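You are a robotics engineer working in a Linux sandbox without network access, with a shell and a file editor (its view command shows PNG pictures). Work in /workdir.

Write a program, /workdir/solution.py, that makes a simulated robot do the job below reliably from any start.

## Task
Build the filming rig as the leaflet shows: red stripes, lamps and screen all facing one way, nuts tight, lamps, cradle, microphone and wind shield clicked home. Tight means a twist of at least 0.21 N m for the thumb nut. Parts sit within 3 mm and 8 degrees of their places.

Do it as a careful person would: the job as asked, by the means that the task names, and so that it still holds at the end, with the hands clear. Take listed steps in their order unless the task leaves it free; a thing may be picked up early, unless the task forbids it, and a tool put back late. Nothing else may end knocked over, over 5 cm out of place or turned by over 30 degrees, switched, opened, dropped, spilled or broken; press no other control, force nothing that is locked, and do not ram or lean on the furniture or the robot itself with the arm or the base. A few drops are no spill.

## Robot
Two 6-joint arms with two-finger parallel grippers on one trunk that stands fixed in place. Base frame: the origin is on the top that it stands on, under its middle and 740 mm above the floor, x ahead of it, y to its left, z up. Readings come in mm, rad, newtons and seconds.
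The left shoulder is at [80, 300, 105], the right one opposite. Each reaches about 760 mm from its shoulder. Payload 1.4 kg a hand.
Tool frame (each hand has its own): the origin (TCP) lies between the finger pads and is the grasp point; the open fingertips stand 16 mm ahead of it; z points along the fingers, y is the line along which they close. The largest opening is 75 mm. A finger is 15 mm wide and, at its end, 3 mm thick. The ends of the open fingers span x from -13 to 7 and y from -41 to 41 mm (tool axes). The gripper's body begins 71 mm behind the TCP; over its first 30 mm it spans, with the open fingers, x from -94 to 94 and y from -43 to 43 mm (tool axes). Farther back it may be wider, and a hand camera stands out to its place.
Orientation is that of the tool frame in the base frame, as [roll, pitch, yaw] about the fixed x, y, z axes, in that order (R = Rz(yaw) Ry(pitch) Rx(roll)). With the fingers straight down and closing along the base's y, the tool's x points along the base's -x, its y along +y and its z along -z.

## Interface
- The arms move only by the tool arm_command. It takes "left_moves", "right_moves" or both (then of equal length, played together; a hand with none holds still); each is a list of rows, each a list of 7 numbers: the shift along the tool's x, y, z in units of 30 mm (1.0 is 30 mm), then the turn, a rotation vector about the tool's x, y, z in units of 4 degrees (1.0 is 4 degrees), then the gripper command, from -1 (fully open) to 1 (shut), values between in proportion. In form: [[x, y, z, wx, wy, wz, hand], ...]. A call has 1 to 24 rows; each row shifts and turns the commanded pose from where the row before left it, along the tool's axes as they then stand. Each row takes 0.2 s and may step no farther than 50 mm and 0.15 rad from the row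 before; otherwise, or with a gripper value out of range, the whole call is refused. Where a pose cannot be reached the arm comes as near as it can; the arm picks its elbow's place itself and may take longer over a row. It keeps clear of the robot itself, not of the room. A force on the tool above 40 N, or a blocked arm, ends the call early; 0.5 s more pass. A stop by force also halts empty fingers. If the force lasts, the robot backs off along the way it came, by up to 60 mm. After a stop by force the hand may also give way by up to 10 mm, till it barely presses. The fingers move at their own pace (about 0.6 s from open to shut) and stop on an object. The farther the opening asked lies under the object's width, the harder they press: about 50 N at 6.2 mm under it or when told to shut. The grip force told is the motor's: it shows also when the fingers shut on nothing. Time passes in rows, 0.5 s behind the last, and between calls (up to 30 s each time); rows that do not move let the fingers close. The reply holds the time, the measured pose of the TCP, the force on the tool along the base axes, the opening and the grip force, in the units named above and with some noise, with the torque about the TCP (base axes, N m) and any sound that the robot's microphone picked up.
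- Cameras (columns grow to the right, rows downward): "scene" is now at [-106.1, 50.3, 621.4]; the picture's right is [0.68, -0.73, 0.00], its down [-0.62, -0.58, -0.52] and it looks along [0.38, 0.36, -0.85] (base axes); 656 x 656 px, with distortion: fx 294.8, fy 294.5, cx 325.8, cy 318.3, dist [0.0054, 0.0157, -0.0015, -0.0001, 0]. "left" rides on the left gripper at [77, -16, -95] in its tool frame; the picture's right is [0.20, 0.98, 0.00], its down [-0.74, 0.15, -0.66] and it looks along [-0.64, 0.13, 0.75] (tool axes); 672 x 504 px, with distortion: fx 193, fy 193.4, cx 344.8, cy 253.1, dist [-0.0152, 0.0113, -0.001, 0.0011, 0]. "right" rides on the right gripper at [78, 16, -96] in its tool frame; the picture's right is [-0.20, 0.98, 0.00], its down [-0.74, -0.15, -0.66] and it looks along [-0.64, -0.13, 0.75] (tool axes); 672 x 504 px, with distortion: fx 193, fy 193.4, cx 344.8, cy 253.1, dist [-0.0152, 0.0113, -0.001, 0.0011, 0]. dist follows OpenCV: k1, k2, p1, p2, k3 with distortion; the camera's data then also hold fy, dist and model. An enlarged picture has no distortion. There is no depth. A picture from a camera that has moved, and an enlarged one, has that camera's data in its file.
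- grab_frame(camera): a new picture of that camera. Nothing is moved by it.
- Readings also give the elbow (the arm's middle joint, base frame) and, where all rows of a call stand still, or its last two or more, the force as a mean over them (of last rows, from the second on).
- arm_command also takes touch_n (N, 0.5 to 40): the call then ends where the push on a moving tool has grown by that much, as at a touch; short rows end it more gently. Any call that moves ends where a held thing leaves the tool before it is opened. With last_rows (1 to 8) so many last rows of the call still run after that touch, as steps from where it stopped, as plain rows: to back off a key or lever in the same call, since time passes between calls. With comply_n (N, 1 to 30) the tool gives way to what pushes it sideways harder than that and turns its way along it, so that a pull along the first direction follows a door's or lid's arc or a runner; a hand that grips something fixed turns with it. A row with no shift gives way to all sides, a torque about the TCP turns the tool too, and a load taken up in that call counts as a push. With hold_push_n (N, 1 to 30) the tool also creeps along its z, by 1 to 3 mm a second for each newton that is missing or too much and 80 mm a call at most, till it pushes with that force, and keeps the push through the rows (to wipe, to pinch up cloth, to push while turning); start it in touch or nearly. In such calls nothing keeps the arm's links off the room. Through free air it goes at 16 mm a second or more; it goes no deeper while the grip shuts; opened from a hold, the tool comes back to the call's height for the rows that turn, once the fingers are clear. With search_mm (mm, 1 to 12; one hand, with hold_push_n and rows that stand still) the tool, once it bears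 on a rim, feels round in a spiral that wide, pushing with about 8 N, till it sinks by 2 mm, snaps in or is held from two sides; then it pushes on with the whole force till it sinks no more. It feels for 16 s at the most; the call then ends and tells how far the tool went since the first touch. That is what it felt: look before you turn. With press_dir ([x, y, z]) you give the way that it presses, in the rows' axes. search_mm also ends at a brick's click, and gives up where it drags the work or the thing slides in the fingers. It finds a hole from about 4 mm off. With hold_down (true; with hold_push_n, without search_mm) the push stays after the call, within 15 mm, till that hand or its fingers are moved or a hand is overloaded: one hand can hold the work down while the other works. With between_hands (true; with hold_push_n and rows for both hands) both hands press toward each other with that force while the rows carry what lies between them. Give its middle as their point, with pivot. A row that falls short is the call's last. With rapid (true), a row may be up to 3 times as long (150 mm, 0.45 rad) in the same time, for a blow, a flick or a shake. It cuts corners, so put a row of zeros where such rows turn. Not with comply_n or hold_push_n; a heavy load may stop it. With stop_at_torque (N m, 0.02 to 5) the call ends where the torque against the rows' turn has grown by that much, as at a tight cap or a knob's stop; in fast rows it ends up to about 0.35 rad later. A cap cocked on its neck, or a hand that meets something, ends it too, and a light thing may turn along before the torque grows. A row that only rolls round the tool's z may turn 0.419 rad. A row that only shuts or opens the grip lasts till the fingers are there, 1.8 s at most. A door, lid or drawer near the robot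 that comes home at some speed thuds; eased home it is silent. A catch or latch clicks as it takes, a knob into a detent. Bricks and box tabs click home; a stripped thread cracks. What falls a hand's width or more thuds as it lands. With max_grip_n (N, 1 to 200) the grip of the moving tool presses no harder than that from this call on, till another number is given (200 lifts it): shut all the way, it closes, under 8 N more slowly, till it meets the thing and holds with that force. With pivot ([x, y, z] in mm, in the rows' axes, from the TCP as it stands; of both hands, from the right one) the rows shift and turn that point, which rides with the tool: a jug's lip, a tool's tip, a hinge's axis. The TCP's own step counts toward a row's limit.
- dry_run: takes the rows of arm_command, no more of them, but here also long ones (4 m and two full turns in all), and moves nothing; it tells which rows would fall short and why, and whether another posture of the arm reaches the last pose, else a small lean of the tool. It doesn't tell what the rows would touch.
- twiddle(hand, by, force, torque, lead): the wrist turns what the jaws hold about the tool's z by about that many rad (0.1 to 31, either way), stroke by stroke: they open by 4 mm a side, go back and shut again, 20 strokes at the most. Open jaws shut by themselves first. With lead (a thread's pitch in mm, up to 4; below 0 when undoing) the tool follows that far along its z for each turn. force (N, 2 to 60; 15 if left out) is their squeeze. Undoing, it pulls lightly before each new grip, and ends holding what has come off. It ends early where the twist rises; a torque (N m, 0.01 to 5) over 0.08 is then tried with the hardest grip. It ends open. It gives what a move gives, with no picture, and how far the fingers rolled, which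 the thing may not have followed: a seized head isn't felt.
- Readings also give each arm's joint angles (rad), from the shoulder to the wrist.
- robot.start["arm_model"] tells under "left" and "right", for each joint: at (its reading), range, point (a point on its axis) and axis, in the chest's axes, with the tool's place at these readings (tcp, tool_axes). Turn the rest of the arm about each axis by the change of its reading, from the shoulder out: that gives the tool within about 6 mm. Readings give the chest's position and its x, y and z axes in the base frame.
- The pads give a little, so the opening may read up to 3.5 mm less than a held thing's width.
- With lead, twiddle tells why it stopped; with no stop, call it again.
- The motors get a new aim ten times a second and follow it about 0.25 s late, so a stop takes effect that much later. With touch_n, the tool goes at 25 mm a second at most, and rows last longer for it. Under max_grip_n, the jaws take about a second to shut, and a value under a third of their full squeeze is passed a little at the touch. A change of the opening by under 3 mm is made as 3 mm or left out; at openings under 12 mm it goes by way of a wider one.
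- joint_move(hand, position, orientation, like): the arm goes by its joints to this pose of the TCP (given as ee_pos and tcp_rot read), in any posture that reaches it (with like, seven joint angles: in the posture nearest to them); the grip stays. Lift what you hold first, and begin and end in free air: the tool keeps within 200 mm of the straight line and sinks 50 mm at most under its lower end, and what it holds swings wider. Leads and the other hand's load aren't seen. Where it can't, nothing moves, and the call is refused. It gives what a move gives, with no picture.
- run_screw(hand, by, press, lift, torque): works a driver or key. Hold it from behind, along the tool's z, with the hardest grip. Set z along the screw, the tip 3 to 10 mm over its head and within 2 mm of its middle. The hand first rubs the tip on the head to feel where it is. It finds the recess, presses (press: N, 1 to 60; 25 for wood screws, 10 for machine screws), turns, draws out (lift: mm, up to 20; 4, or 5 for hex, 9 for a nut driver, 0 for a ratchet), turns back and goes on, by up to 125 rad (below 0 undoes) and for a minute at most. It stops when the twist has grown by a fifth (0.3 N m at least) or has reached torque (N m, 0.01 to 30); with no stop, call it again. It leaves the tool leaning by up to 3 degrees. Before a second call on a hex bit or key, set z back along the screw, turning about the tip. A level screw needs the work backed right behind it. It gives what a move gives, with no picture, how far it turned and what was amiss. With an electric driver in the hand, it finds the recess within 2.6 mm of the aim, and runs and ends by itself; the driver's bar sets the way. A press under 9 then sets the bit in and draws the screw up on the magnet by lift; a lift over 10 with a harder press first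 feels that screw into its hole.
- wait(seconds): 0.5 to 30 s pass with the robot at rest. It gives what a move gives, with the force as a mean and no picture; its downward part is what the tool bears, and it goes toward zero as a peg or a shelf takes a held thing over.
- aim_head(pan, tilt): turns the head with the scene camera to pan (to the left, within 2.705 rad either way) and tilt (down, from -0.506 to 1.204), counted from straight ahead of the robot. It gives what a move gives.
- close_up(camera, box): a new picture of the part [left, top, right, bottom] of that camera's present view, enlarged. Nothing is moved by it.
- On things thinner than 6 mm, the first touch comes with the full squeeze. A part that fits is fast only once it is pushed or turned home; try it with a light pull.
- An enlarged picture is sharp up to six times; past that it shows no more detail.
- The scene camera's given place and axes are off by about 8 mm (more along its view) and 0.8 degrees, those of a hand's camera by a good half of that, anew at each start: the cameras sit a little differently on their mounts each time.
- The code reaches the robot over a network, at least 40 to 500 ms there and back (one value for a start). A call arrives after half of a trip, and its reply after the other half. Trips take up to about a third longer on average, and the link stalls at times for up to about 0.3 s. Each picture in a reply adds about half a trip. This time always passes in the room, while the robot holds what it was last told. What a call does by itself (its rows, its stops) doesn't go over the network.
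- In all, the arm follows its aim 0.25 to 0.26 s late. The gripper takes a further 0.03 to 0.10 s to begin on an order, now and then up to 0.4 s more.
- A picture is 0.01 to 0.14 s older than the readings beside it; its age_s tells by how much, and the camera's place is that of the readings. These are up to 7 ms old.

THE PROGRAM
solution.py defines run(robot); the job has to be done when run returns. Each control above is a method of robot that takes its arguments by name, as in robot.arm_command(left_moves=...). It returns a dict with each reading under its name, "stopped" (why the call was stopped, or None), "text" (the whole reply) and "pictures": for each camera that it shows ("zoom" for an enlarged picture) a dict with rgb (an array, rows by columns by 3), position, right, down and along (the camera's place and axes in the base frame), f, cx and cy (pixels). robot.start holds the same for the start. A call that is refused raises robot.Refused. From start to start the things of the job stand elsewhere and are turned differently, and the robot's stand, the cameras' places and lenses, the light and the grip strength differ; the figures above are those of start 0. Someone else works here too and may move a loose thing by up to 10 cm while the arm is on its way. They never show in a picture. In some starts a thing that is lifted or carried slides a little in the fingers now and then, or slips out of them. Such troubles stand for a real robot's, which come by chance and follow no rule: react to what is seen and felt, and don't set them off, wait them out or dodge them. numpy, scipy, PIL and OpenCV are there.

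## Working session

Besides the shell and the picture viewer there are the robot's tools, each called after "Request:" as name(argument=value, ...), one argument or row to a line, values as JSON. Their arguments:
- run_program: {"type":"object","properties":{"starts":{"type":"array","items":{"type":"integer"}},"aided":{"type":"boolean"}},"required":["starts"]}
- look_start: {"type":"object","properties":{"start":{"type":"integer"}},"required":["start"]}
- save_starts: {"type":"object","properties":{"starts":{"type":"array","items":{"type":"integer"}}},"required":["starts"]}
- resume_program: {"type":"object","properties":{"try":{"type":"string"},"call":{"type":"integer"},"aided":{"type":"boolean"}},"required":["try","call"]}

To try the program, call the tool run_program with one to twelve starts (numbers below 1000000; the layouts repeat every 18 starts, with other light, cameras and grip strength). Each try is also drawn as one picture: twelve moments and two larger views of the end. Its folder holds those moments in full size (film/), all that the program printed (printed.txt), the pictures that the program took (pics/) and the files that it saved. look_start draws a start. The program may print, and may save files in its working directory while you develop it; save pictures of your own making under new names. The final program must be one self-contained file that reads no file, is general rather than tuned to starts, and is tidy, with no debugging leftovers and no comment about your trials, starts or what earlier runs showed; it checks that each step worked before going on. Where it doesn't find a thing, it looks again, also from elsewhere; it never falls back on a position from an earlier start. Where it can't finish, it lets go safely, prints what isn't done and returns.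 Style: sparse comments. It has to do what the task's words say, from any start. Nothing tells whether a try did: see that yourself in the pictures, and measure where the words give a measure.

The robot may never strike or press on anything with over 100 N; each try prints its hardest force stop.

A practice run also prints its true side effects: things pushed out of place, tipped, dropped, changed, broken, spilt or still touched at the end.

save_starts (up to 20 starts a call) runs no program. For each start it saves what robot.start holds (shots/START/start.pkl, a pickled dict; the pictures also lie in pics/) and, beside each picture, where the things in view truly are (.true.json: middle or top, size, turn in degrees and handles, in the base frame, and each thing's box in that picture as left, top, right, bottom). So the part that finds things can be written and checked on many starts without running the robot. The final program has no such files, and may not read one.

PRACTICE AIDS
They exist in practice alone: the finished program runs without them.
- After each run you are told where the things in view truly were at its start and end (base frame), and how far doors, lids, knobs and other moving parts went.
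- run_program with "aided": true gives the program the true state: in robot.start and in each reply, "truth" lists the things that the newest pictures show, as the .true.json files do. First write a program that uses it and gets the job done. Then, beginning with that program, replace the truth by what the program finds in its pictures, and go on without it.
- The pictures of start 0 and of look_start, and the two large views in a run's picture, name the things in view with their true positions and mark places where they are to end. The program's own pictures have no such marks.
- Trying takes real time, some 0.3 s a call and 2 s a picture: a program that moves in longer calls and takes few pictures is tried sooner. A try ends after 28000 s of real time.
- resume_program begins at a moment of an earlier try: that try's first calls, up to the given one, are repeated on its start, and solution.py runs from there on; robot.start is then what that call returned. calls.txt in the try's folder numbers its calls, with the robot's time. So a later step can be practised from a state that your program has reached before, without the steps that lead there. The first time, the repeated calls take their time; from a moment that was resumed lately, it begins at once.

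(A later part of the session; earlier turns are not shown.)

```bash
cd /workdir && ls && wc -l src/*.py && cat build.sh && cat src/10_*.py src/20_*.py
```

```text
__pycache__
build.sh
bundle.pkl
bundle.py
cams.pkl
core.py
dev.py
devlib.py
fing.pkl
geo.py
kin.py
knock.py
lay.py
old
ov.py
pics
plan_t.py
rep.py
runs
sheet.py
shots
solution.py
src
st.py
start0
stiff.py
t1.py
t10.py
t11.py
t12.py
t13.py
t14.py
t15.py
t16.py
t17.py
t18.py
t19.py
t2.py
t3.py
t4.py
t5.py
t6.py
t7.py
t8.py
t9.py
tr.py
viz.py
   81 src/10_math.py
  160 src/20_shape.py
  117 src/25_models.py
  153 src/30_vision.py
   83 src/40_arm.py
  220 src/50_world.py
  245 src/55_motion.py
  159 src/60_eye.py
  256 src/65_grasp.py
  172 src/68_scene.py
  369 src/70_task.py
 2015 total
#!/bin/bash
cd /workdir; cat src/*.py > core.py
"""Builds the filming rig, mostly with the left arm.

The arm's readings are only roughly true, so every part is found by fitting its edges to the hand
camera's pictures, and a held part is steered by where it is seen relative to its seat.
Lengths are in mm. In a part's frame x is its front, z is up and the origin is at its underside.
"""
from contextlib import suppress
from dataclasses import dataclass, replace
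from functools import cache
from itertools import pairwise, product

import cv2
import numpy as np
from scipy.linalg import block_diag
from scipy.spatial import ConvexHull
from scipy.spatial.transform import Rotation

EX, EY, EZ = np.eye(3)
DEG = np.pi / 180
norm = np.linalg.norm


def unit(v):
    v = np.asarray(v, float)
    return v / np.maximum(norm(v, axis=-1, keepdims=True), 1e-9)


def rot(w):
    return cv2.Rodrigues(np.asarray(w, float))[0]


def rotvec(R):
    return Rotation.from_matrix(R).as_rotvec()


def frame(p=(0, 0, 0), R=None, yaw=0.0):
    T = np.eye(4)
    T[:3, :3] = rot(EZ * yaw * DEG) if R is None else R
    T[:3, 3] = p
    return T


def inv(T):
    return frame(-T[:3, :3].T @ T[:3, 3], T[:3, :3].T)


def apply(T, points):
    return np.asarray(points, float) @ T[:3, :3].T + T[:3, 3]


def shifted(T, d):
    return frame(T[:3, 3] + d, T[:3, :3])


def twisted(T, twist, about):
    """T shifted by twist[:3] and turned by twist[3:] about a point, in base axes."""
    R = rot(twist[3:])
    return frame(about + R @ (T[:3, 3] - about) + twist[:3], R @ T[:3, :3])


def between(A, B):
    """The twist about A's origin that takes A to B."""
    return np.r_[B[:3, 3] - A[:3, 3], rotvec(B[:3, :3] @ A[:3, :3].T)]


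def carrier(T):
    """Takes a twist in T's own frame to one about the base frame's origin."""
    R = T[:3, :3]
    return np.block([[R, np.cross(np.eye(3), T[:3, 3]) @ R], [np.zeros((3, 3)), R]])


def yaw_of(T):
    return np.arctan2(T[1, 0], T[0, 0]) / DEG


def lean_of(T):
    return np.arccos(np.clip(T[2, 2], -1, 1)) / DEG


def wrap(angle, period=360.0):
    return (angle + period / 2) % period - period / 2
PAINTS = ("any", "dark", "grey", "light", "red", "wood", "blue", "orange", "brass", "yellow", "pale yellow")


def polygon(r, z, sides):
    a = (np.arange(sides) + 0.5) * 2 * np.pi / sides
    return np.c_[r * np.cos(a), r * np.sin(a), np.full(sides, z)]


class Shape:
    """Edges to look for, and convex solids that hide what is behind them."""

    def __init__(self, step=1.5, pitch=6.0):
        self.step, self.pitch = step, pitch
        self.rows, self.solids, self.barrels, self.domes = [], [], [], []
        self.corners, self.skin = np.zeros((0, 3)), np.zeros((0, 3))

    def edge(self, points, along, inward, face, other_face, paint):
        """inward points from the edge into the face; other_face is the neighbouring face's normal."""
        n = len(points)
        parts = [np.broadcast_to(np.asarray(v, float), (n, 3)) for v in (points, along, inward, face, other_face)]
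        self.rows.append(np.c_[np.hstack(parts), np.full(n, PAINTS.index(paint)), np.full(n, len(self.rows))])

    def line(self, a, b, inward, face, other_face, paint):
        a, b = np.asarray(a, float), np.asarray(b, float)
        n = int(np.clip(norm(b - a) / self.step, 2, 90))
        points = a + np.outer((np.arange(n) + 1) / (n + 1), b - a)
        self.edge(points, unit(b - a), inward, face, other_face, paint)

    def solid(self, corners):
        corners = np.asarray(corners, float)
        hull = ConvexHull(corners)
        self.solids.append((np.unique(hull.equations.round(5), axis=0), corners))
        self.corners = np.vstack([self.corners, corners])
        self.middle = (self.corners.min(0) + self.corners.max(0)) / 2
        points = []
        for a, b, c in corners[hull.simplices]:
            n = int(2 * max(norm(b - a), norm(c - a), norm(c - b)) / self.pitch) + 1
            i, j = np.triu_indices(n + 1)
            points.append(a + np.outer(i, b - a) / n + np.outer(n - j, c - a) / n)
        points = np.vstack(points)
        spaced = np.unique(np.floor(points / self.pitch), axis=0, return_index=True)[1]
        self.skin = np.vstack([self.skin, corners, points[spaced]])
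        return self

    def box(self, x, y, z, paint=None, skip=()):
        """skip names faces ("x-") or edges ("x-z+") that show no edge."""
        span = np.array([x, y, z], float)
        self.solid([(a, b, c) for a in x for b in y for c in z])
        for i, j, k in ((0, 1, 2), (0, 2, 1), (1, 2, 0)) if paint else ():
            for si, sj in ((0, 0), (0, 1), (1, 0), (1, 1)):
                names = "xyz"[i] + "-+"[si], "xyz"[j] + "-+"[sj]
                if not {names[0], names[1], names[0] + names[1]} & set(skip):
                    ends = np.zeros((2, 3))
                    ends[:, i], ends[:, j], ends[:, k] = span[i, si], span[j, sj], span[k]
                    ni, nj = np.eye(3)[i] * (2 * si - 1), np.eye(3)[j] * (2 * sj - 1)
                    self.line(ends[0], ends[1], -nj, ni, nj, paint)
        return self

    def patch(self, x, y, z, paint, face=EZ):
        """A flat rectangle; the coordinate along its face's normal is a single number."""
        span = np.array([np.broadcast_to(v, 2) for v in (x, y, z)], float)
        i, j = np.flatnonzero(span[:, 0] != span[:, 1])
        for u, v in ((i, j), (j, i)):
            for side in (0, 1):
                ends = span.T.copy()
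                ends[:, u] = span[u, side]
                self.line(ends[0], ends[1], np.eye(3)[u] * (1 - 2 * side), face, face, paint)
        return self

    def circle(self, r, z, paint, at=(0, 0), face=EZ, rim=False):
        n = int(max(16, 2 * np.pi * r / self.step * 1.5)) // 4
        for quarter in range(4):
            a = (quarter + np.arange(n) / n) * np.pi / 2
            out = np.c_[np.cos(a), np.sin(a), 0 * a]
            self.edge(np.r_[at, z] + r * out, np.cross(EZ, out), -out, face, out if rim else face, paint)
        return self

    def rim(self, r, z, paint, sides):
        """The upper edges of a prism."""
        ring = polygon(r, z, sides)
        for a, b in zip(ring, np.roll(ring, -1, 0)):
            out = unit((a + b) * (1, 1, 0))
            self.line(a, b, -out, EZ, out, paint)
        return self

    def cylinder(self, r, z, paint=None, at=(0, 0), rims=(0, 1), hides=True):
        a = np.arange(12) * np.pi / 6
        if hides:
            self.solid([(at[0] + r * c, at[1] + r * s, h) for c, s in zip(np.cos(a), np.sin(a)) for h in z])
        if paint:
            self.barrels.append((r, z, at, PAINTS.index(paint)))
            for end in rims:
                self.circle(r, z[end], paint, at, EZ * (2 * end - 1), rim=True)
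        return self

    def dome(self, profile, paint, sides=48):
        """A convex round body, given by (radius, height) pairs; only its outline is looked for."""
        self.domes.append((np.vstack([polygon(r, z, sides) for r, z in profile]), PAINTS.index(paint)))
        return self.solid(np.vstack([polygon(r, z, 12) for r, z in profile]))

    def outline(self, points, eye):
        middle = points.mean(0)
        p = (points - eye) @ np.linalg.svd([middle - eye])[2].T
        ring = points[ConvexHull(p[:, 1:] / np.abs(p[:, :1])).vertices]
        sides = np.roll(ring, -1, 0) - ring
        ends = np.cumsum(norm(sides, axis=1))
        run = np.arange(0, ends[-1], self.step)
        i = np.searchsorted(ends, run)
        along = unit(sides[i])
        at = ring[i] + sides[i] - along * (ends[i] - run)[:, None]
        out = unit(np.cross(along, at - eye))
        out *= np.sign(((at - middle) * out).sum(1))[:, None]
        return at, along, out, np.floor(6 * run / ends[-1])

    def samples(self, eye):
        """Edge points that face the eye: point, tangent, way into the paint, outward normal, paint, edge."""
        t = np.vstack([np.zeros((0, 17)), *self.rows])
        ray = unit(eye - t[:, :3])
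        first, second = (t[:, 9:12] * ray).sum(1), (t[:, 12:15] * ray).sum(1)
        flat = (t[:, 9:12] == t[:, 12:15]).all(1)
        inward = np.where(((second > first) & ~flat)[:, None], -t[:, 9:12], t[:, 6:9])
        sliver = (np.minimum(first, second) > 0) & (np.minimum(first, second) < 0.1)
        shown = (np.maximum(first, second) > 0.12) & ~sliver
        out = [np.c_[t[:, :6], inward, unit(t[:, 9:12] + t[:, 12:15]), t[:, 15:]][shown]]
        for k, (r, z, at, paint) in enumerate(self.barrels):
            d = eye[:2] - at
            if norm(d) > 1.2 * r:
                n = int(max(3, (z[1] - z[0]) / self.step))
                for side in (0, 1):
                    a = np.arctan2(d[1], d[0]) + (2 * side - 1) * np.arccos(r / norm(d))
                    o = np.array([np.cos(a), np.sin(a), 0])
                    rows = np.tile(np.r_[np.r_[at, 0] + r * o, EZ, -o, o, paint, len(self.rows) + 2 * k + side], (n, 1))
                    rows[:, 2] = np.linspace(z[0], z[1], n + 2)[1:-1]
                    out.append(rows)
        for points, paint in self.domes:
            at, along, normal, sector = self.outline(points, eye)
            out.append(np.c_[at, along, -normal, normal, np.full(len(at), paint), 900 + sector])
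        return np.vstack(out)

    def hides(self, points, eye, margin):
        """Which points lie behind this shape's solids, grown by the margin; all in its own frame."""
        hidden = np.zeros(len(points), bool)
        for planes, _ in self.solids:
            a = points @ planes[:, :3].T + planes[:, 3] - margin
            b = planes[:, :3] @ eye + planes[:, 3] - margin
            maybe = np.flatnonzero(~((a > 0) & (b > 0)).any(1) & ~hidden)
            a = a[maybe]
            cut = a / np.where(np.abs(a - b) < 1e-9, 1e-9, a - b)
            hidden[maybe] = np.where(a > 0, cut, 0).max(1) < np.where(b > 0, cut, 1).min(1)
        return hidden

    def distance(self, points, most=30.0):
        """The least distance of some points from this shape's solids; below zero inside."""
        for planes, corners in self.solids:
            near = ((points > corners.min(0) - most) & (points < corners.max(0) + most)).all(1)
            if near.any():
                beyond = np.maximum(points[near] - corners.max(0), corners.min(0) - points[near]).clip(0)
                gap = (points[near] @ planes[:, :3].T + planes[:, 3]).max(1)
                most = min(most, np.where(gap > 0, np.maximum(gap, norm(beyond, axis=1)), gap).min())
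        return most
```

```bash
cd /workdir && cat src/25_*.py
```

```text
POSTS = [(-40, -75), (-40, 75)]
SOCKET, BRACKET = (30, -50), (30, 45)


def both(half, middle=0.0):
    return middle - half, middle + half


def side(sign, a, b, middle=0.0):
    return sorted((middle + sign * a, middle + sign * b))


def base_shape():
    s = Shape().box(both(69.8), both(129.7), (0, 11.6), "grey").patch((58.7, 67.2), both(125.2), 12.6, "red")
    s.cylinder(11.9, (12, 25.7), at=SOCKET).circle(11.9, 25.7, "any", SOCKET).circle(6.3, 25.7, "any", SOCKET)
    for post, k in zip(POSTS, (-1, 1)):
        s.cylinder(3.9, (12, 121), "any", post, rims=())
        s.box(both(19.5, BRACKET[0]), side(k, 27.2, 29.6, BRACKET[1]), (12, 17.2), "any", skip=("z-",))
        for j in (-1, 1):
            s.box(side(j, 17.1, 19.5, BRACKET[0]), side(k, 13.2, 27.2, BRACKET[1]), (12, 17.2), "any", skip=("z-",))
    return s


def tray_shape(slots, holes=()):
    s = Shape(pitch=20).box(both(85), both(95), (0, 19.8), "wood")
    for x, y, half_x, half_y in slots:
        s.patch(both(half_x, x), both(half_y, y), 20, "any")
    for x, y, r in holes:
        s.circle(r, 20, "any", (x, y))
    return s


def bar_shape():
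    s = Shape().box(both(17.7), both(159.8), (0, 14), "any").patch((12.9, 17.5), both(155.2), 14, "red")
    for y in (-135, 0, 135):
        s.patch(both(6.4), both(6.4, y), 14, "any")
    return s.circle(4.4, 14, "any", (0, -75)).circle(4.4, 14, "any", (0, 75))


def lamp_shape():
    s = Shape().box(both(5.9), both(5.9), (0, 12), "dark", skip=("z+",)).box(both(9), both(9), (12, 22))
    s.box((-9.8, 9.8), both(26.8), (22.2, 71.8), "dark", skip=("x+y-", "x+y+", "x+z-"))
    s.box((-25.9, -9.8), both(21.3), (22.2, 61.9), "dark", skip=("x+",)).patch((-23.1, -9.8), both(18.5), 61.9, "dark")
    s.box((9.8, 17.8), both(26.8), (22.2, 25), "dark", skip=("x-", "z+"))
    for k in (-1, 1):
        s.box((9.8, 17.8), side(k, 23.7, 26.8), (22.2, 71.8), "dark", skip=("x-",))
        s.box((14.9, 17.8), side(k, 20.5, 23.7), (25, 71.8), "dark", skip=("y" + "-+"[k > 0],))
    return s


def cradle_shape():
    s = Shape().box(both(5.9), both(5.9), (0, 12), "dark", skip=("z+",)).box(both(9.8), both(9.8), (12, 35.5), "dark")
    s.box(both(5.3), both(74.9), (36.5, 40)).box((5.3, 8.6), both(74.9), (36.5, 47), "dark")
    s.box((-8.6, -5.3), both(74.9), (36.5, 52), "dark").box((-8.6, -5.3), both(29.9), (52, 74), "dark", skip=("z-",))
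    for k in (-1, 1):
        s.box(both(8.6), side(k, 74.9, 77.8), (36.5, 57.9), "dark")
    return s


def battery_shape():
    s = Shape().box(both(5.8), both(17.8), (0, 53.9), "blue")
    for k in (-1, 1):
        s.patch(k * 5.9, both(17.8), (43, 49), "any", k * EX).patch(both(5.8), k * 17.9, (43, 49), "any", k * EY)
    return s


def finger_shape(k, mirror):
    """The finger on side k, in the tool's axes, with its pad in the plane y = 0."""
    s = Shape(pitch=4.0)
    middle = [(x, k * y, -10) for x in (-27, 6.5) for y in (0, 6)]
    s.solid(middle + [(x, k * y, z) for x, z in ((-8, 15), (0, 16), (6.5, 13)) for y in (0, 3)])
    s.solid(middle + [(x, k * y, z) for x in (-68, 6.5) for y in (0, 23) for z in (-52, -71)])
    for a, b, inward in np.multiply(FINGER_EDGES[k * mirror], (1, mirror, 1)):
        toward = unit((80, -17 * mirror, -94) - a)
        s.line(a, b, inward, toward, toward, "dark")
    return s


FINGER_EDGES = {
    -1: [((6.24, -2.42, 11.56), (6.21, -5.68, -6.8), (-0.5, 1.1, -0.7)),
         ((6.63, -5.41, -10.84), (5.23, -24.37, -53.93), (-0.5, 1.1, -0.7)),
         ((4.82, -24.94, -55.19), (5.56, -24.44, -61.73), (-0.5, 1.1, -0.7)),
         ((6.07, -24.03, -62.92), (5.78, -6.03, -62.74), (0.7, -0.2, 0.7)),
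         ((-3.81, 0.94, 12.25), (-68.63, -2.99, -52.41), (-0.2, -1, 0)),
         ((5.56, -5.12, -62.35), (-27.12, -5.14, -62.27), (0.2, 1, 0))],
    1: [((6.82, 1.33, 11.16), (6.88, 5.85, -13.41), (-0.9, -0.8, -0.7)),
        ((7.19, 6.49, -16.2), (7.13, 20.81, -49.71), (-0.9, -0.8, -0.7)),
        ((5.85, 22.39, -51.07), (6.03, 22.24, -68.43), (-0.9, -0.8, -0.7)),
        ((-7.63, -0.36, 13.77), (-53.76, 2.03, -39.75), (0.2, 1, 0)),
        ((3.94, -0.06, 14.89), (-5.44, 0.28, 15.58), (-0.5, 1.1, -0.7)),
        ((5.28, 21.89, -68.73), (5.81, -3.49, -69.04), (0.7, -0.2, 0.7))]}

SHAPES = {
    "base": base_shape(),
    "bar": bar_shape(),
    "lamp": lamp_shape(),
    "cradle": cradle_shape(),
    "battery": battery_shape(),
    "lamp tray": tray_shape([(x, y, *half) for x, *half in ((-50, 7.1, 7.1), (10, 7.1, 19.2), (60, 3, 24.2)) for y in (-48, 48)]),
    "phone tray": tray_shape([(-60, 0, 5.5, 74.7), (-5, 0, 7.1, 7.1)], [(55, -62, 7.2), (55, 0, 12.2), (55, 62, 12.2)]),
    "filter": Shape().box(both(1.7), both(22.8), (0, 61.9), "orange"),
    "phone": Shape().box(both(4.2), both(73.3), (0, 70.6), "any"),
    "tube": Shape().cylinder(10.85, (0, 80), "dark").circle(4.4, 80, "dark"),
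    "microphone": Shape().cylinder(5.9, (0, 12), "any", rims=(0,)).cylinder(10.8, (12, 58), "any")
                         .cylinder(8.9, (58, 79.6), "grey", rims=(1,)),
    "shield": Shape().dome([(16.8, 0.2)] + [(8.9 + 8 * np.cos(a), 31.7 + 8 * np.sin(a)) for a in np.linspace(0, 1.57, 7)],
                           "pale yellow"),
    "nut": Shape(1.0).cylinder(8, (0, 5)).dome([(14.5, 5), (15, 5.5), (15, 14.5), (14.5, 15)], "brass", 12)
                     .rim(14.55, 15, "brass", 12).circle(4.5, 15, "any"),
    "remote": Shape().box(both(14.6), both(24.6), (0, 17.9), "light")
                     .circle(5.3, 18, "grey", (0, -11)).circle(5.3, 18, "grey", (0, 11)),
    **{f"{hand} finger {k}": finger_shape(k, mirror) for hand, mirror in (("left", 1), ("right", -1)) for k in (-1, 1)},
    "tool": Shape(pitch=9).box((-94, 7), both(46), (-104, -71)).cylinder(34, (-190, -104), at=(-44, 0)),
    "camera": Shape(pitch=5).box(both(14), both(14), (-22, 4)),
}
```

```bash
cd /workdir && cat src/30_*.py src/40_*.py
```

```text
def ramp(x, lo, hi):
    return np.clip((x - lo) / (hi - lo), 0, 1)


def paint_match(rgb, paint):
    """How well colours, as fractions of the table's white, match a paint."""
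    r, g, b = np.moveaxis(np.log(rgb + 0.03), -1, 0)
    level, warm, pink = (r + g + b) / 3, r - b, r - g
    if paint == "dark":
        return ramp(level, -0.55, -0.85) * ramp(np.abs(warm), 0.65, 0.4)
    if paint == "grey":
        return ramp(level, -0.15, -0.35) * ramp(np.abs(warm), 0.5, 0.3)
    if paint == "light":
        return ramp(level, -1.0, -0.6) * ramp(np.abs(warm), 0.4, 0.25)
    if paint == "red":
        return ramp(pink, 0.25, 0.5) * ramp(g - b, 0.4, 0.25)
    if paint == "wood":
        return ramp(warm, 0.15, 0.3) * ramp(warm, 1.1, 0.85) * ramp(pink, 0.03, 0.1) * ramp(g - b, 0.03, 0.1)
    if paint == "blue":
        return ramp(warm, -0.1, -0.3)
    if paint == "orange":
        return ramp(warm, 0.65, 0.95) * ramp(g - b, 0.3, 0.5)
    if paint == "brass":
        return ramp(warm, 0.4, 0.65) * ramp(g - b, 0.2, 0.4) * ramp(pink, 0.08, 0.16)
    if paint == "yellow":
        return ramp(g - b, 0.5, 0.9) * ramp(pink, 0.3, 0.2)
    if paint == "pale yellow":
        return ramp(g - b, 0.02, 0.12) * ramp(pink, 0.4, 0.3)
    return np.ones_like(level)


def pose_of(picture):
    """A camera's pose as the readings have it: x right, y down, z along."""
    return frame(picture["position"], Rotation.from_matrix(np.c_[picture["right"], picture["down"], picture["along"]]).as_matrix())


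class View:
    """A picture without distortion, its colours as fractions of white, seen by a camera at rest."""

    def __init__(self, picture, camera, white):
        rgb = np.ascontiguousarray(picture["rgb"])
        self.camera = camera
        self.f = np.array([picture["f"], picture.get("fy", picture["f"])])
        self.c = np.array([picture["cx"], picture["cy"]])
        self.size = np.array(rgb.shape[1::-1])
        if picture.get("dist") is not None:
            K = np.array([[self.f[0], 0, self.c[0]], [0, self.f[1], self.c[1]], [0, 0, 1]])
            maps = cv2.initUndistortRectifyMap(K, np.asarray(picture["dist"], float), None, K, tuple(self.size), cv2.CV_32FC1)
            rgb = cv2.remap(rgb, *maps, cv2.INTER_CUBIC, borderValue=0)
            self.valid = cv2.remap(np.ones(rgb.shape[:2], np.uint8), *maps, cv2.INTER_NEAREST, borderValue=0)
        else:
            self.valid = np.ones(rgb.shape[:2], np.uint8)
        self.valid = cv2.erode(self.valid, np.ones((9, 9), np.uint8), borderValue=0)
        self.rgb = rgb / np.float32(white)

    @property
    def pose(self):
        return self.camera.pose

    def project(self, points):
        p = apply(inv(self.pose), points)
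        return p[..., :2] / np.maximum(p[..., 2:], 1e-3) * self.f + self.c, p[..., 2]

    def inside(self, uv):
        col, row = np.clip(uv, 0, self.size - 1).astype(int).T
        return self.valid[row, col] > 0

    def rays(self, uv):
        d = (np.asarray(uv, float) - self.c) / self.f
        return np.concatenate([d, np.ones_like(d[..., :1])], -1) @ self.pose[:3, :3].T

    def on_plane(self, uv, z):
        d = self.rays(uv)
        return self.pose[:3, 3] + d * ((z - self.pose[2, 3]) / d[..., 2:])


class Edges:
    """The visible edge points of some bodies in a view, and the picture's edges near them."""

    def __init__(self, view, bodies, blockers, most=700):
        eye = view.pose[:3, 3]
        parts = []
        for k, body in enumerate(bodies):
            s = body.shape.samples(apply(inv(body.pose), eye))
            R = body.pose[:3, :3]
            s = np.c_[apply(body.pose, s[:, :3]), s[:, 3:6] @ R.T, s[:, 6:9] @ R.T, s[:, 9:12] @ R.T,
                      s[:, 12], s[:, 13] + 1000 * k, np.full(len(s), k)]
            uv, depth = view.project(s[:, :3])
            keep = view.inside(uv) & (depth > 25)
            s, uv = s[keep], uv[keep]
            cell = np.floor(uv / 3) @ (1, 1000) + s[:, 13] * 1e6
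            parts.append(s[np.sort(np.unique(cell, return_index=True)[1])])
        s = np.vstack(parts)
        hidden = np.zeros(len(s), bool)
        for other in blockers:
            T = inv(other.pose)
            own = np.array([b is other for b in bodies])[s[:, 14].astype(int)]
            for group, lift, margin in ((own, 0.3, -0.05), (~own, 1.2, 0.6)):
                i = np.flatnonzero(group & ~hidden)
                hidden[i] = other.shape.hides(apply(T, s[i, :3] + lift * s[i, 9:12]), apply(T, eye), margin)
        s = s[~hidden]
        tangent = view.project(s[:, :3] + 0.1 * s[:, 3:6])[0] - view.project(s[:, :3])[0]
        s = s[norm(tangent, axis=1) * view.project(s[:, :3])[1] > 0.02 * view.f[0]]
        if len(s) > most:
            per_edge = np.unique(s[:, 13], return_inverse=True, return_counts=True)
            chance = per_edge[2][per_edge[1]] ** -0.5
            total = np.floor(np.cumsum(np.minimum(1, chance * most / chance.sum())))
            s = s[np.diff(total, prepend=0) > 0]
        self.view, self.points, self.paint, self.owner = view, s[:, :3], s[:, 12], s[:, 14].astype(int)
        self.edge = np.unique(s[:, 13], return_inverse=True)[1]
        self.uv, self.depth = view.project(self.points)
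        self.tangent = unit(view.project(self.points + 0.1 * s[:, 3:6])[0] - self.uv)
        n = self.tangent[:, ::-1] * (1, -1)
        side = ((view.project(self.points + 0.1 * s[:, 6:9])[0] - self.uv) * n).sum(1)
        self.normal = n = n * np.where(side < 0, -1, 1)[:, None]
        slope = np.c_[n * view.f, -((self.uv - view.c) * n).sum(1)] / self.depth[:, None]
        self.slope = slope @ view.pose[:3, :3].T

    def jacobian(self):
        return np.c_[self.slope, np.cross(self.points, self.slope)]

    def measure(self, reach, peaks=5):
        """Finds the strongest edges within reach (pixels) along each normal, with the right paint inside."""
        self.step = step = float(np.clip(np.median(reach) / 18, 0.8, 4))
        half = int(min(reach.max() / step, 60)) + 5
        s = np.arange(-half, half + 1) * step
        image = cv2.GaussianBlur(self.view.rgb, (0, 0), 0.6 * step + 0.2)
        profile = 0
        for t in (-2, -1, 0, 1, 2):
            at = (self.uv + t * max(1, step / 2) * self.tangent)[:, None] + s[:, None] * self.normal[:, None]
            profile = profile + cv2.remap(image, at.astype(np.float32), None, cv2.INTER_LINEAR, borderMode=cv2.BORDER_REPLICATE) / 5
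        change = profile[:, 2:] - profile[:, :-2]
        grad = norm(change, axis=2)
        level = np.maximum(profile[:, 2:], profile[:, :-2]).mean(2) + 0.12
        a, b, c = grad[:, :-2], grad[:, 1:-1], grad[:, 2:]
        where = s[2:-2] + step * np.clip(0.5 * (a - c) / np.minimum(a - 2 * b + c, -1e-9), -0.5, 0.5)
        contrast = (b / level[:, 1:-1]) ** 2
        strength = contrast / (contrast + 0.05 ** 2) * (b >= a) * (b > c) * (np.abs(where) < reach[:, None] + 2)
        for k in np.unique(self.paint).astype(int):
            rows = self.paint == k
            match = paint_match(profile[rows], PAINTS[k])
            inner = np.c_[match[:, 5:], match[:, -1]]
            strength[rows] *= 0.05 + 0.95 * np.maximum(match[:, 4:], inner)
        near = strength * (1 - 0.3 * np.abs(where) / (reach[:, None] + 2))
        best = np.argsort(-near, axis=1)[:, :peaks]
        self.where = np.take_along_axis(where, best, 1).astype(np.float32)
        self.strength = np.take_along_axis(strength, best, 1).astype(np.float32)

    def match(self, shift, width):
        """For rows of predicted shifts: each point's best nearby edge and how well it agrees."""
        agree = self.strength * np.exp(-0.5 * ((self.where - np.float32(shift)[..., None]) / np.float32(width)[:, None]) ** 2)
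        best = agree.argmax(-1)
        return self.where[np.arange(len(self.uv)), best], agree.max(-1)


def pose_in(reply, side):
    return frame(reply[side + "_ee_pos"], Rotation.from_euler("xyz", reply[side + "_tcp_rot"]).as_matrix())


class Chain:
    """An arm's kinematics, for many postures at once."""
    JOINTS = [0, 1, 3, 4, 5, 6]

    def __init__(self, start, side):
        model, chest = start["arm_model"][side], np.array(start["chest position"])
        self.mount = inv(pose_in(start, side)) @ pose_of(start["pictures"][side])
        self.at, self.range, point, axis = (np.array(model[key], float)[self.JOINTS]
                                            for key in ("at", "range", "point", "axis"))
        self.point, self.axis = point + chest, unit(axis)
        self.tool = frame(model["tcp"] + chest, Rotation.from_matrix(np.transpose(model["tool_axes"])).as_matrix())
        self.foot = self.point[0] * (1, 1, 0)
        self.range[2, 0] = 18 * DEG     # a straight elbow is hard to steer

    def forward(self, q):
        """The tool's pose, and a point on each joint's axis with its direction."""
        q = np.asarray(q, float)
        T = np.tile(np.eye(4), q.shape[:-1] + (1, 1))
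        points, axes = [], []
        for i, (point, axis) in enumerate(zip(self.point, self.axis)):
            points.append(T[..., :3, :3] @ point + T[..., :3, 3])
            axes.append(T[..., :3, :3] @ axis)
            K, angle = np.cross(np.eye(3), axis), (q[..., i] - self.at[i])[..., None, None]
            turn = np.tile(np.eye(4), q.shape[:-1] + (1, 1))
            turn[..., :3, :3] += np.sin(angle) * K + (1 - np.cos(angle)) * (K @ K)
            turn[..., :3, 3] = point - turn[..., :3, :3] @ point
            T = T @ turn
        return T @ self.tool, np.stack(points, -2), np.stack(axes, -2)

    def guess(self, goals):
        """Rough joint angles, with the elbow up."""
        wrist = goals[:, :3] @ (-44, 0, -165, 1) - self.foot
        bearing, reach = np.arctan2(wrist[:, 1], wrist[:, 0]), norm(wrist[:, :2], axis=1)
        roll = wrap(np.arctan2(-goals[:, 0, 1], goals[:, 1, 1]) - bearing, 2 * np.pi)
        tilt = np.arctan2((goals[:, :2, 2] * unit(wrist[:, :2])).sum(1), -goals[:, 2, 2])
        shoulder, elbow, mirror = (reach - 275) / 270, 1.85 - (reach - 285) / 240, np.sign(self.axis[0, 2])
        return np.c_[mirror * bearing, shoulder, elbow, np.pi - tilt - shoulder - elbow, 0 * roll + np.pi / 2, -mirror * roll]

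    def solve(self, goals, seed=None, within=0.1):
        """Joint angles for each goal, whatever the joints' ranges; NaN where the arm is too short."""
        goals = np.reshape(goals, (-1, 4, 4))
        q = np.array(np.broadcast_to(self.guess(goals) if seed is None else seed, (len(goals), 6)))
        for _ in range(25):
            T, points, axes = self.forward(q)
            miss = np.c_[goals[:, :3, 3] - T[:, :3, 3], 200 * rotvec(goals[:, :3, :3] @ T[:, :3, :3].swapaxes(1, 2))]
            if np.abs(miss).max() < 0.005:
                break
            J = np.concatenate([np.cross(axes, T[:, None, :3, 3] - points), 200 * axes], 2)
            step = np.linalg.solve(J @ J.swapaxes(1, 2) + 25 * np.eye(6), J @ miss[..., None])[..., 0]
            q += step / np.maximum(1, np.abs(step).max(1, keepdims=True) / 0.5)
            q[:, 2] = np.maximum(q[:, 2], 0.1)
        return np.where(np.abs(miss).max(1, keepdims=True) < within, q, np.nan)

    def room(self, q):
        """How far the joints are from their limits, in degrees."""
        return np.nan_to_num(np.minimum(q - self.range[:, 0], self.range[:, 1] - q).min(-1), nan=-9) / DEG

    def load(self, q):
        """A rough measure of gravity's torque at each joint, in N m."""
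        T, points, axes = self.forward(q)
        hand = T[..., :3, :3] @ (-40, 0, -110) + T[..., :3, 3]
        lumps = [(points[..., 1:3, :].mean(-2), 13, 1), (points[..., 2:4, :].mean(-2), 10, 2),
                 (points[..., 4, :], 4.5, 3), (points[..., 5, :], 4, 4), (hand, 6, 5)]
        return sum((np.cross(at[..., None, :] - points, -EZ * weight / 1000) * axes).sum(-1) * (np.arange(6) <= joint)
                   for at, weight, joint in lumps)

    def self_gap(self, q):
        """How much room the camera and the gripper's body have from the arm's foot and upper arm."""
        T, points, _ = self.forward(q)
        marks = np.array([self.mount[:3, 3]] + [(x, y, -85) for x in (-85, -40, 0) for y in (-35, 35)])
        marks = marks @ T[..., :3, :3].swapaxes(-1, -2) + T[..., None, :3, 3]
        gaps = []
        for a, b, radius in ((points[..., 1:2, :], points[..., 2:3, :], (62,) + (76,) * 6),
                             (self.foot, self.foot + 105 * EZ, (83,) + (93,) * 6)):
            along = np.clip(((marks - a) * (b - a)).sum(-1) / ((b - a) ** 2).sum(-1), 0, 1)
            gaps.append((norm(marks - a - along[..., None] * (b - a), axis=-1) - radius).min(-1))
        return np.minimum(*gaps)
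```

```bash
cd /workdir && cat src/50_*.py
```

```text
class Body:
    """A thing whose pose is known relative to its parent; local is None until it has been found."""

    def __init__(self, kind, slot, parent=None, local=None):
        self.kind, self.shape, self.slot = kind, SHAPES[kind], slot
        self.parent, self.local, self.share, self.misses = parent, local, np.nan, 0
        self.astray = None      # where it was last seen, once it has fallen
        self.homes = []         # (parent, local) of its slot and its seat
        self.top = self.shape.corners[:, 2].max()

    @property
    def pose(self):
        return self.local if self.parent is None else self.parent.pose @ self.local

    @property
    def corners(self):
        return apply(self.pose, self.shape.corners)

    @property
    def middle(self):
        return apply(self.pose, self.shape.middle)

    @property
    def root(self):
        return self if self.parent is None else self.parent.root


class Limb:
    """Where an arm truly is: its readings, corrected by offsets, sag, a fading drift and a tilted stand."""
    DRIFT = np.array([0.15, 0.15, 0.15, 0.25, 0.25, 0.25]) * DEG

    def __init__(self, world, chain, side):
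        self.side = side
        self.world, self.chain, self.q, self.errors = world, chain, chain.at, np.zeros((4, 6))
        later = bool(world.limbs)
        self.slot = world.grow(np.r_[np.array([3 * later, 3, 3, 3, 3, 3, 0, 0.2, 0.2, 1, 1, 0]) * DEG, self.DRIFT,
                                     8 * later, 8 * later, 4, DEG, DEG, 0])
        world.limbs.append(self)
        self.tool = world.add("tool", local=self.tool_at(self.q))
        self.camera = world.add("camera", self.tool, chain.mount, 4.5, 0.3)
        self.fingers = [world.add(f"{side} finger {k}", self.tool, frame()) for k in (-1, 1)]

    def bend(self, q):
        return self.errors[0] + self.errors[1] * self.chain.load(q) + self.errors[2]

    def stand(self):
        return twisted(frame(), self.errors[3], self.chain.foot)

    def tool_at(self, q):
        return self.stand() @ self.chain.forward(q + self.bend(q))[0]

    def joints_for(self, poses, seed=None):
        """The joint readings at which the tool truly has these poses."""
        true = self.chain.solve(inv(self.stand()) @ np.reshape(poses, (-1, 4, 4)), seed)
        return true - self.bend(true - self.bend(true))

    def update(self, reading):
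        q = self.chain.solve(reading, self.q, np.inf)[0]
        self.fade(np.exp(-norm(q - self.q) / 0.6))
        self.q, self.tool.local = q, self.tool_at(q)

    def fade(self, keep):
        cov, drift = self.world.cov, slice(self.slot.start + 12, self.slot.start + 18)
        self.errors = self.errors * np.c_[[1, 1, keep, 1]]
        cov[drift] *= keep
        cov[:, drift] *= keep
        cov[drift, drift] += np.diag(self.DRIFT ** 2 * (1 - keep ** 2))

    def open_to(self, gap):
        for finger, sign in zip(self.fingers, (-1, 1)):
            finger.local = frame(EY * sign * gap / 2)

    def motion(self):
        _, points, axes = self.chain.forward(self.q + self.bend(self.q))
        joints = np.c_[np.cross(points, axes), axes].T
        return np.c_[joints, joints * self.chain.load(self.q), joints, carrier(frame(self.chain.foot))]


class World:
    """One Kalman filter over the arms' errors, the cameras' mounts and the poses of all things."""

    def __init__(self):
        self.cov, self.limbs, self.bodies = np.zeros((0, 0)), [], []

    def grow(self, sigma):
        self.cov = block_diag(self.cov, np.diag(np.square(sigma)))
        return slice(len(self.cov) - len(sigma), len(self.cov))

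    def add(self, kind, parent=None, local=None, shift=0, turn=0):
        body = Body(kind, self.grow(np.zeros(6)), parent, local)
        self.bodies.append(body)
        self.loosen(body, shift, turn)
        return body

    def known(self):
        return [b for b in self.bodies if b.root.local is not None]

    def things(self, but=None):
        """What is known to stand about, without the hands and their loads."""
        return [b for b in self.known() if b.root.kind != "tool" and b is not but]

    def family(self, body):
        return [body] + [b for child in self.bodies if child.parent is body for b in self.family(child)]

    def loosen(self, body, shift, turn, axes=None):
        """Adds doubt to a body's pose, in mm and degrees, in its own frame or in the given one."""
        root = np.diag(np.r_[np.broadcast_to(shift, 3), np.broadcast_to(turn, 3) * DEG])
        if axes is not None:
            root = carrier(inv(body.pose) @ axes) @ root
        self.cov[body.slot, body.slot] += root @ root.T

    def put(self, body, parent, local, shift, turn):
        """Forgets where a body was and sets it at a place."""
        body.parent, body.local = parent, local
        self.cov[body.slot], self.cov[:, body.slot] = 0, 0
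        self.loosen(body, shift, turn)

    def attach(self, body, parent):
        """Hands a body over to another parent, with all that is known of its pose."""
        change = np.eye(len(self.cov))
        change[body.slot] = np.linalg.solve(carrier(body.pose), self.motion(body) - self.motion(parent))
        body.local = body.pose if parent is None else inv(parent.pose) @ body.pose
        body.parent = parent
        self.cov = change @ self.cov @ change.T

    def motion(self, body):
        """How a body's twist about the base frame's origin follows from a change of the state."""
        G = np.zeros((6, len(self.cov)))
        while body is not None:
            G[:, body.slot] = carrier(body.pose)
            for limb in self.limbs:
                if body is limb.tool:
                    G[:, limb.slot] = limb.motion()
            body = body.parent
        return G

    def relative(self, body, other, point):
        """How a body shifts at a point, and turns, relative to another one as the state changes."""
        return carrier(frame(-np.asarray(point))) @ (self.motion(body) - self.motion(other))

    def nudge(self, change):
        for b in self.known():
            b.local = b.local @ frame(change[b.slot][:3], rot(change[b.slot][3:]))
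        for limb in self.limbs:
            limb.errors = limb.errors + change[limb.slot].reshape(4, 6)
            limb.tool.local = limb.tool_at(limb.q)

    def measure(self, rows, miss, sigma):
        """Takes in that rows @ (change of state) is miss."""
        gain = np.linalg.solve(rows @ self.cov @ rows.T + np.diag(np.square(sigma)), rows @ self.cov).T
        self.cov = self.cov - gain @ rows @ self.cov
        self.nudge(gain @ miss)

    def save(self):
        return self.cov.copy(), [limb.errors for limb in self.limbs], [(b.parent, b.local) for b in self.bodies]

    def restore(self, saved):
        self.cov = saved[0].copy()
        for limb, errors in zip(self.limbs, saved[1]):
            limb.errors = errors
        for b, (parent, local) in zip(self.bodies, saved[2]):
            b.parent, b.local = parent, local

    def ways(self, bodies, camera):
        """The few independent changes of state, one sigma each, that move these bodies in the picture."""
        sigma = np.sqrt(np.diag(self.cov).clip(1e-14))
        values, vectors = np.linalg.eigh(self.cov / np.outer(sigma, sigma))
        root = sigma[:, None] * vectors * np.sqrt(values.clip(0))
        moves = np.vstack([self.relative(b, camera, b.middle)
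                           * np.repeat([1, np.ptp(b.shape.corners, axis=0).max() / 2], 3)[:, None] for b in bodies])
        _, size, directions = np.linalg.svd(moves @ root, full_matrices=False)
        return root @ directions[size > 0.03].T

    def fit(self, view, bodies):
        """Fits bodies to a picture's edges; returns how much of their outlines was found, 0 to 1."""
        first, ways = self.save(), self.ways(bodies, view.camera)
        blockers = [b for b in self.known() if b is not view.camera and "finger" not in bodies[0].kind]
        z, scatter = np.zeros(ways.shape[1]), np.eye(ways.shape[1])
        rng = np.random.default_rng(0)
        for turn in range(5):
            e = Edges(view, bodies, blockers)
            if len(e.uv) < 12:
                self.restore(first)
                return np.nan
            moves = np.array([(self.motion(b) - self.motion(view.camera)) @ ways for b in bodies])
            J = np.einsum("ij,ijk->ik", e.jacobian(), moves[e.owner])
            sigma = norm(J @ scatter, axis=1)
            scale = view.f[0] / e.depth
            last = turn == 4 or turn > 0 and np.median(sigma / scale) < 0.7
            e.measure(3 * sigma + 2 + 0.5 * scale)
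            fine = np.maximum(0.9 * e.step, 0.3 * scale)
            per_edge = np.bincount(e.edge)[e.edge]
            weight = 1 / ((0.5 * e.step) ** 2 + per_edge * (0.15 ** 2 + (0.15 * scale) ** 2))
            vote = per_edge ** -0.5

            def score(dz, width):
                return e.match(dz @ J.T, width)[1] @ vote - 0.25 * ((z + dz) ** 2).sum(1)

            dz, tries = np.zeros((1, len(z))), int(np.clip(200 * np.median(sigma / scale), 700, 4000))
            for narrow in () if last else (1, 0.4):
                draws = narrow * rng.normal(size=(tries, len(z))) @ scatter.T + dz[rng.integers(len(dz), size=tries)]
                draws = np.vstack([dz, draws])
                dz = draws[np.argsort(-score(draws, fine + 0.25 * narrow * sigma))[:12]]
            dz = np.vstack([dz, np.zeros_like(z)])
            for loose in (0.3, 0.2, 0.12, 0.06, 0.03, 0, 0, 0):
                where, agree = e.match(dz @ J.T, fine + loose * sigma)
                w = agree * weight
                H = (J.T * w[:, None]) @ J + np.eye(len(z))
                dz = np.linalg.solve(H, ((w * where) @ J - z)[..., None])[..., 0]
            best = score(dz, fine).argmax()
            z, cov = z + dz[best], np.linalg.inv(H[best])
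            scatter = np.linalg.cholesky(3 * cov + 0.25 ** (2 * turn + 2) * np.eye(len(z)))
            self.restore(first)
            self.nudge(ways @ z)
            if last:
                break
        self.cov = self.cov - ways @ (np.eye(len(z)) - cov) @ ways.T
        return float(e.match(J @ dz[best], 1.3 * fine)[1] @ vote / vote.sum())
```

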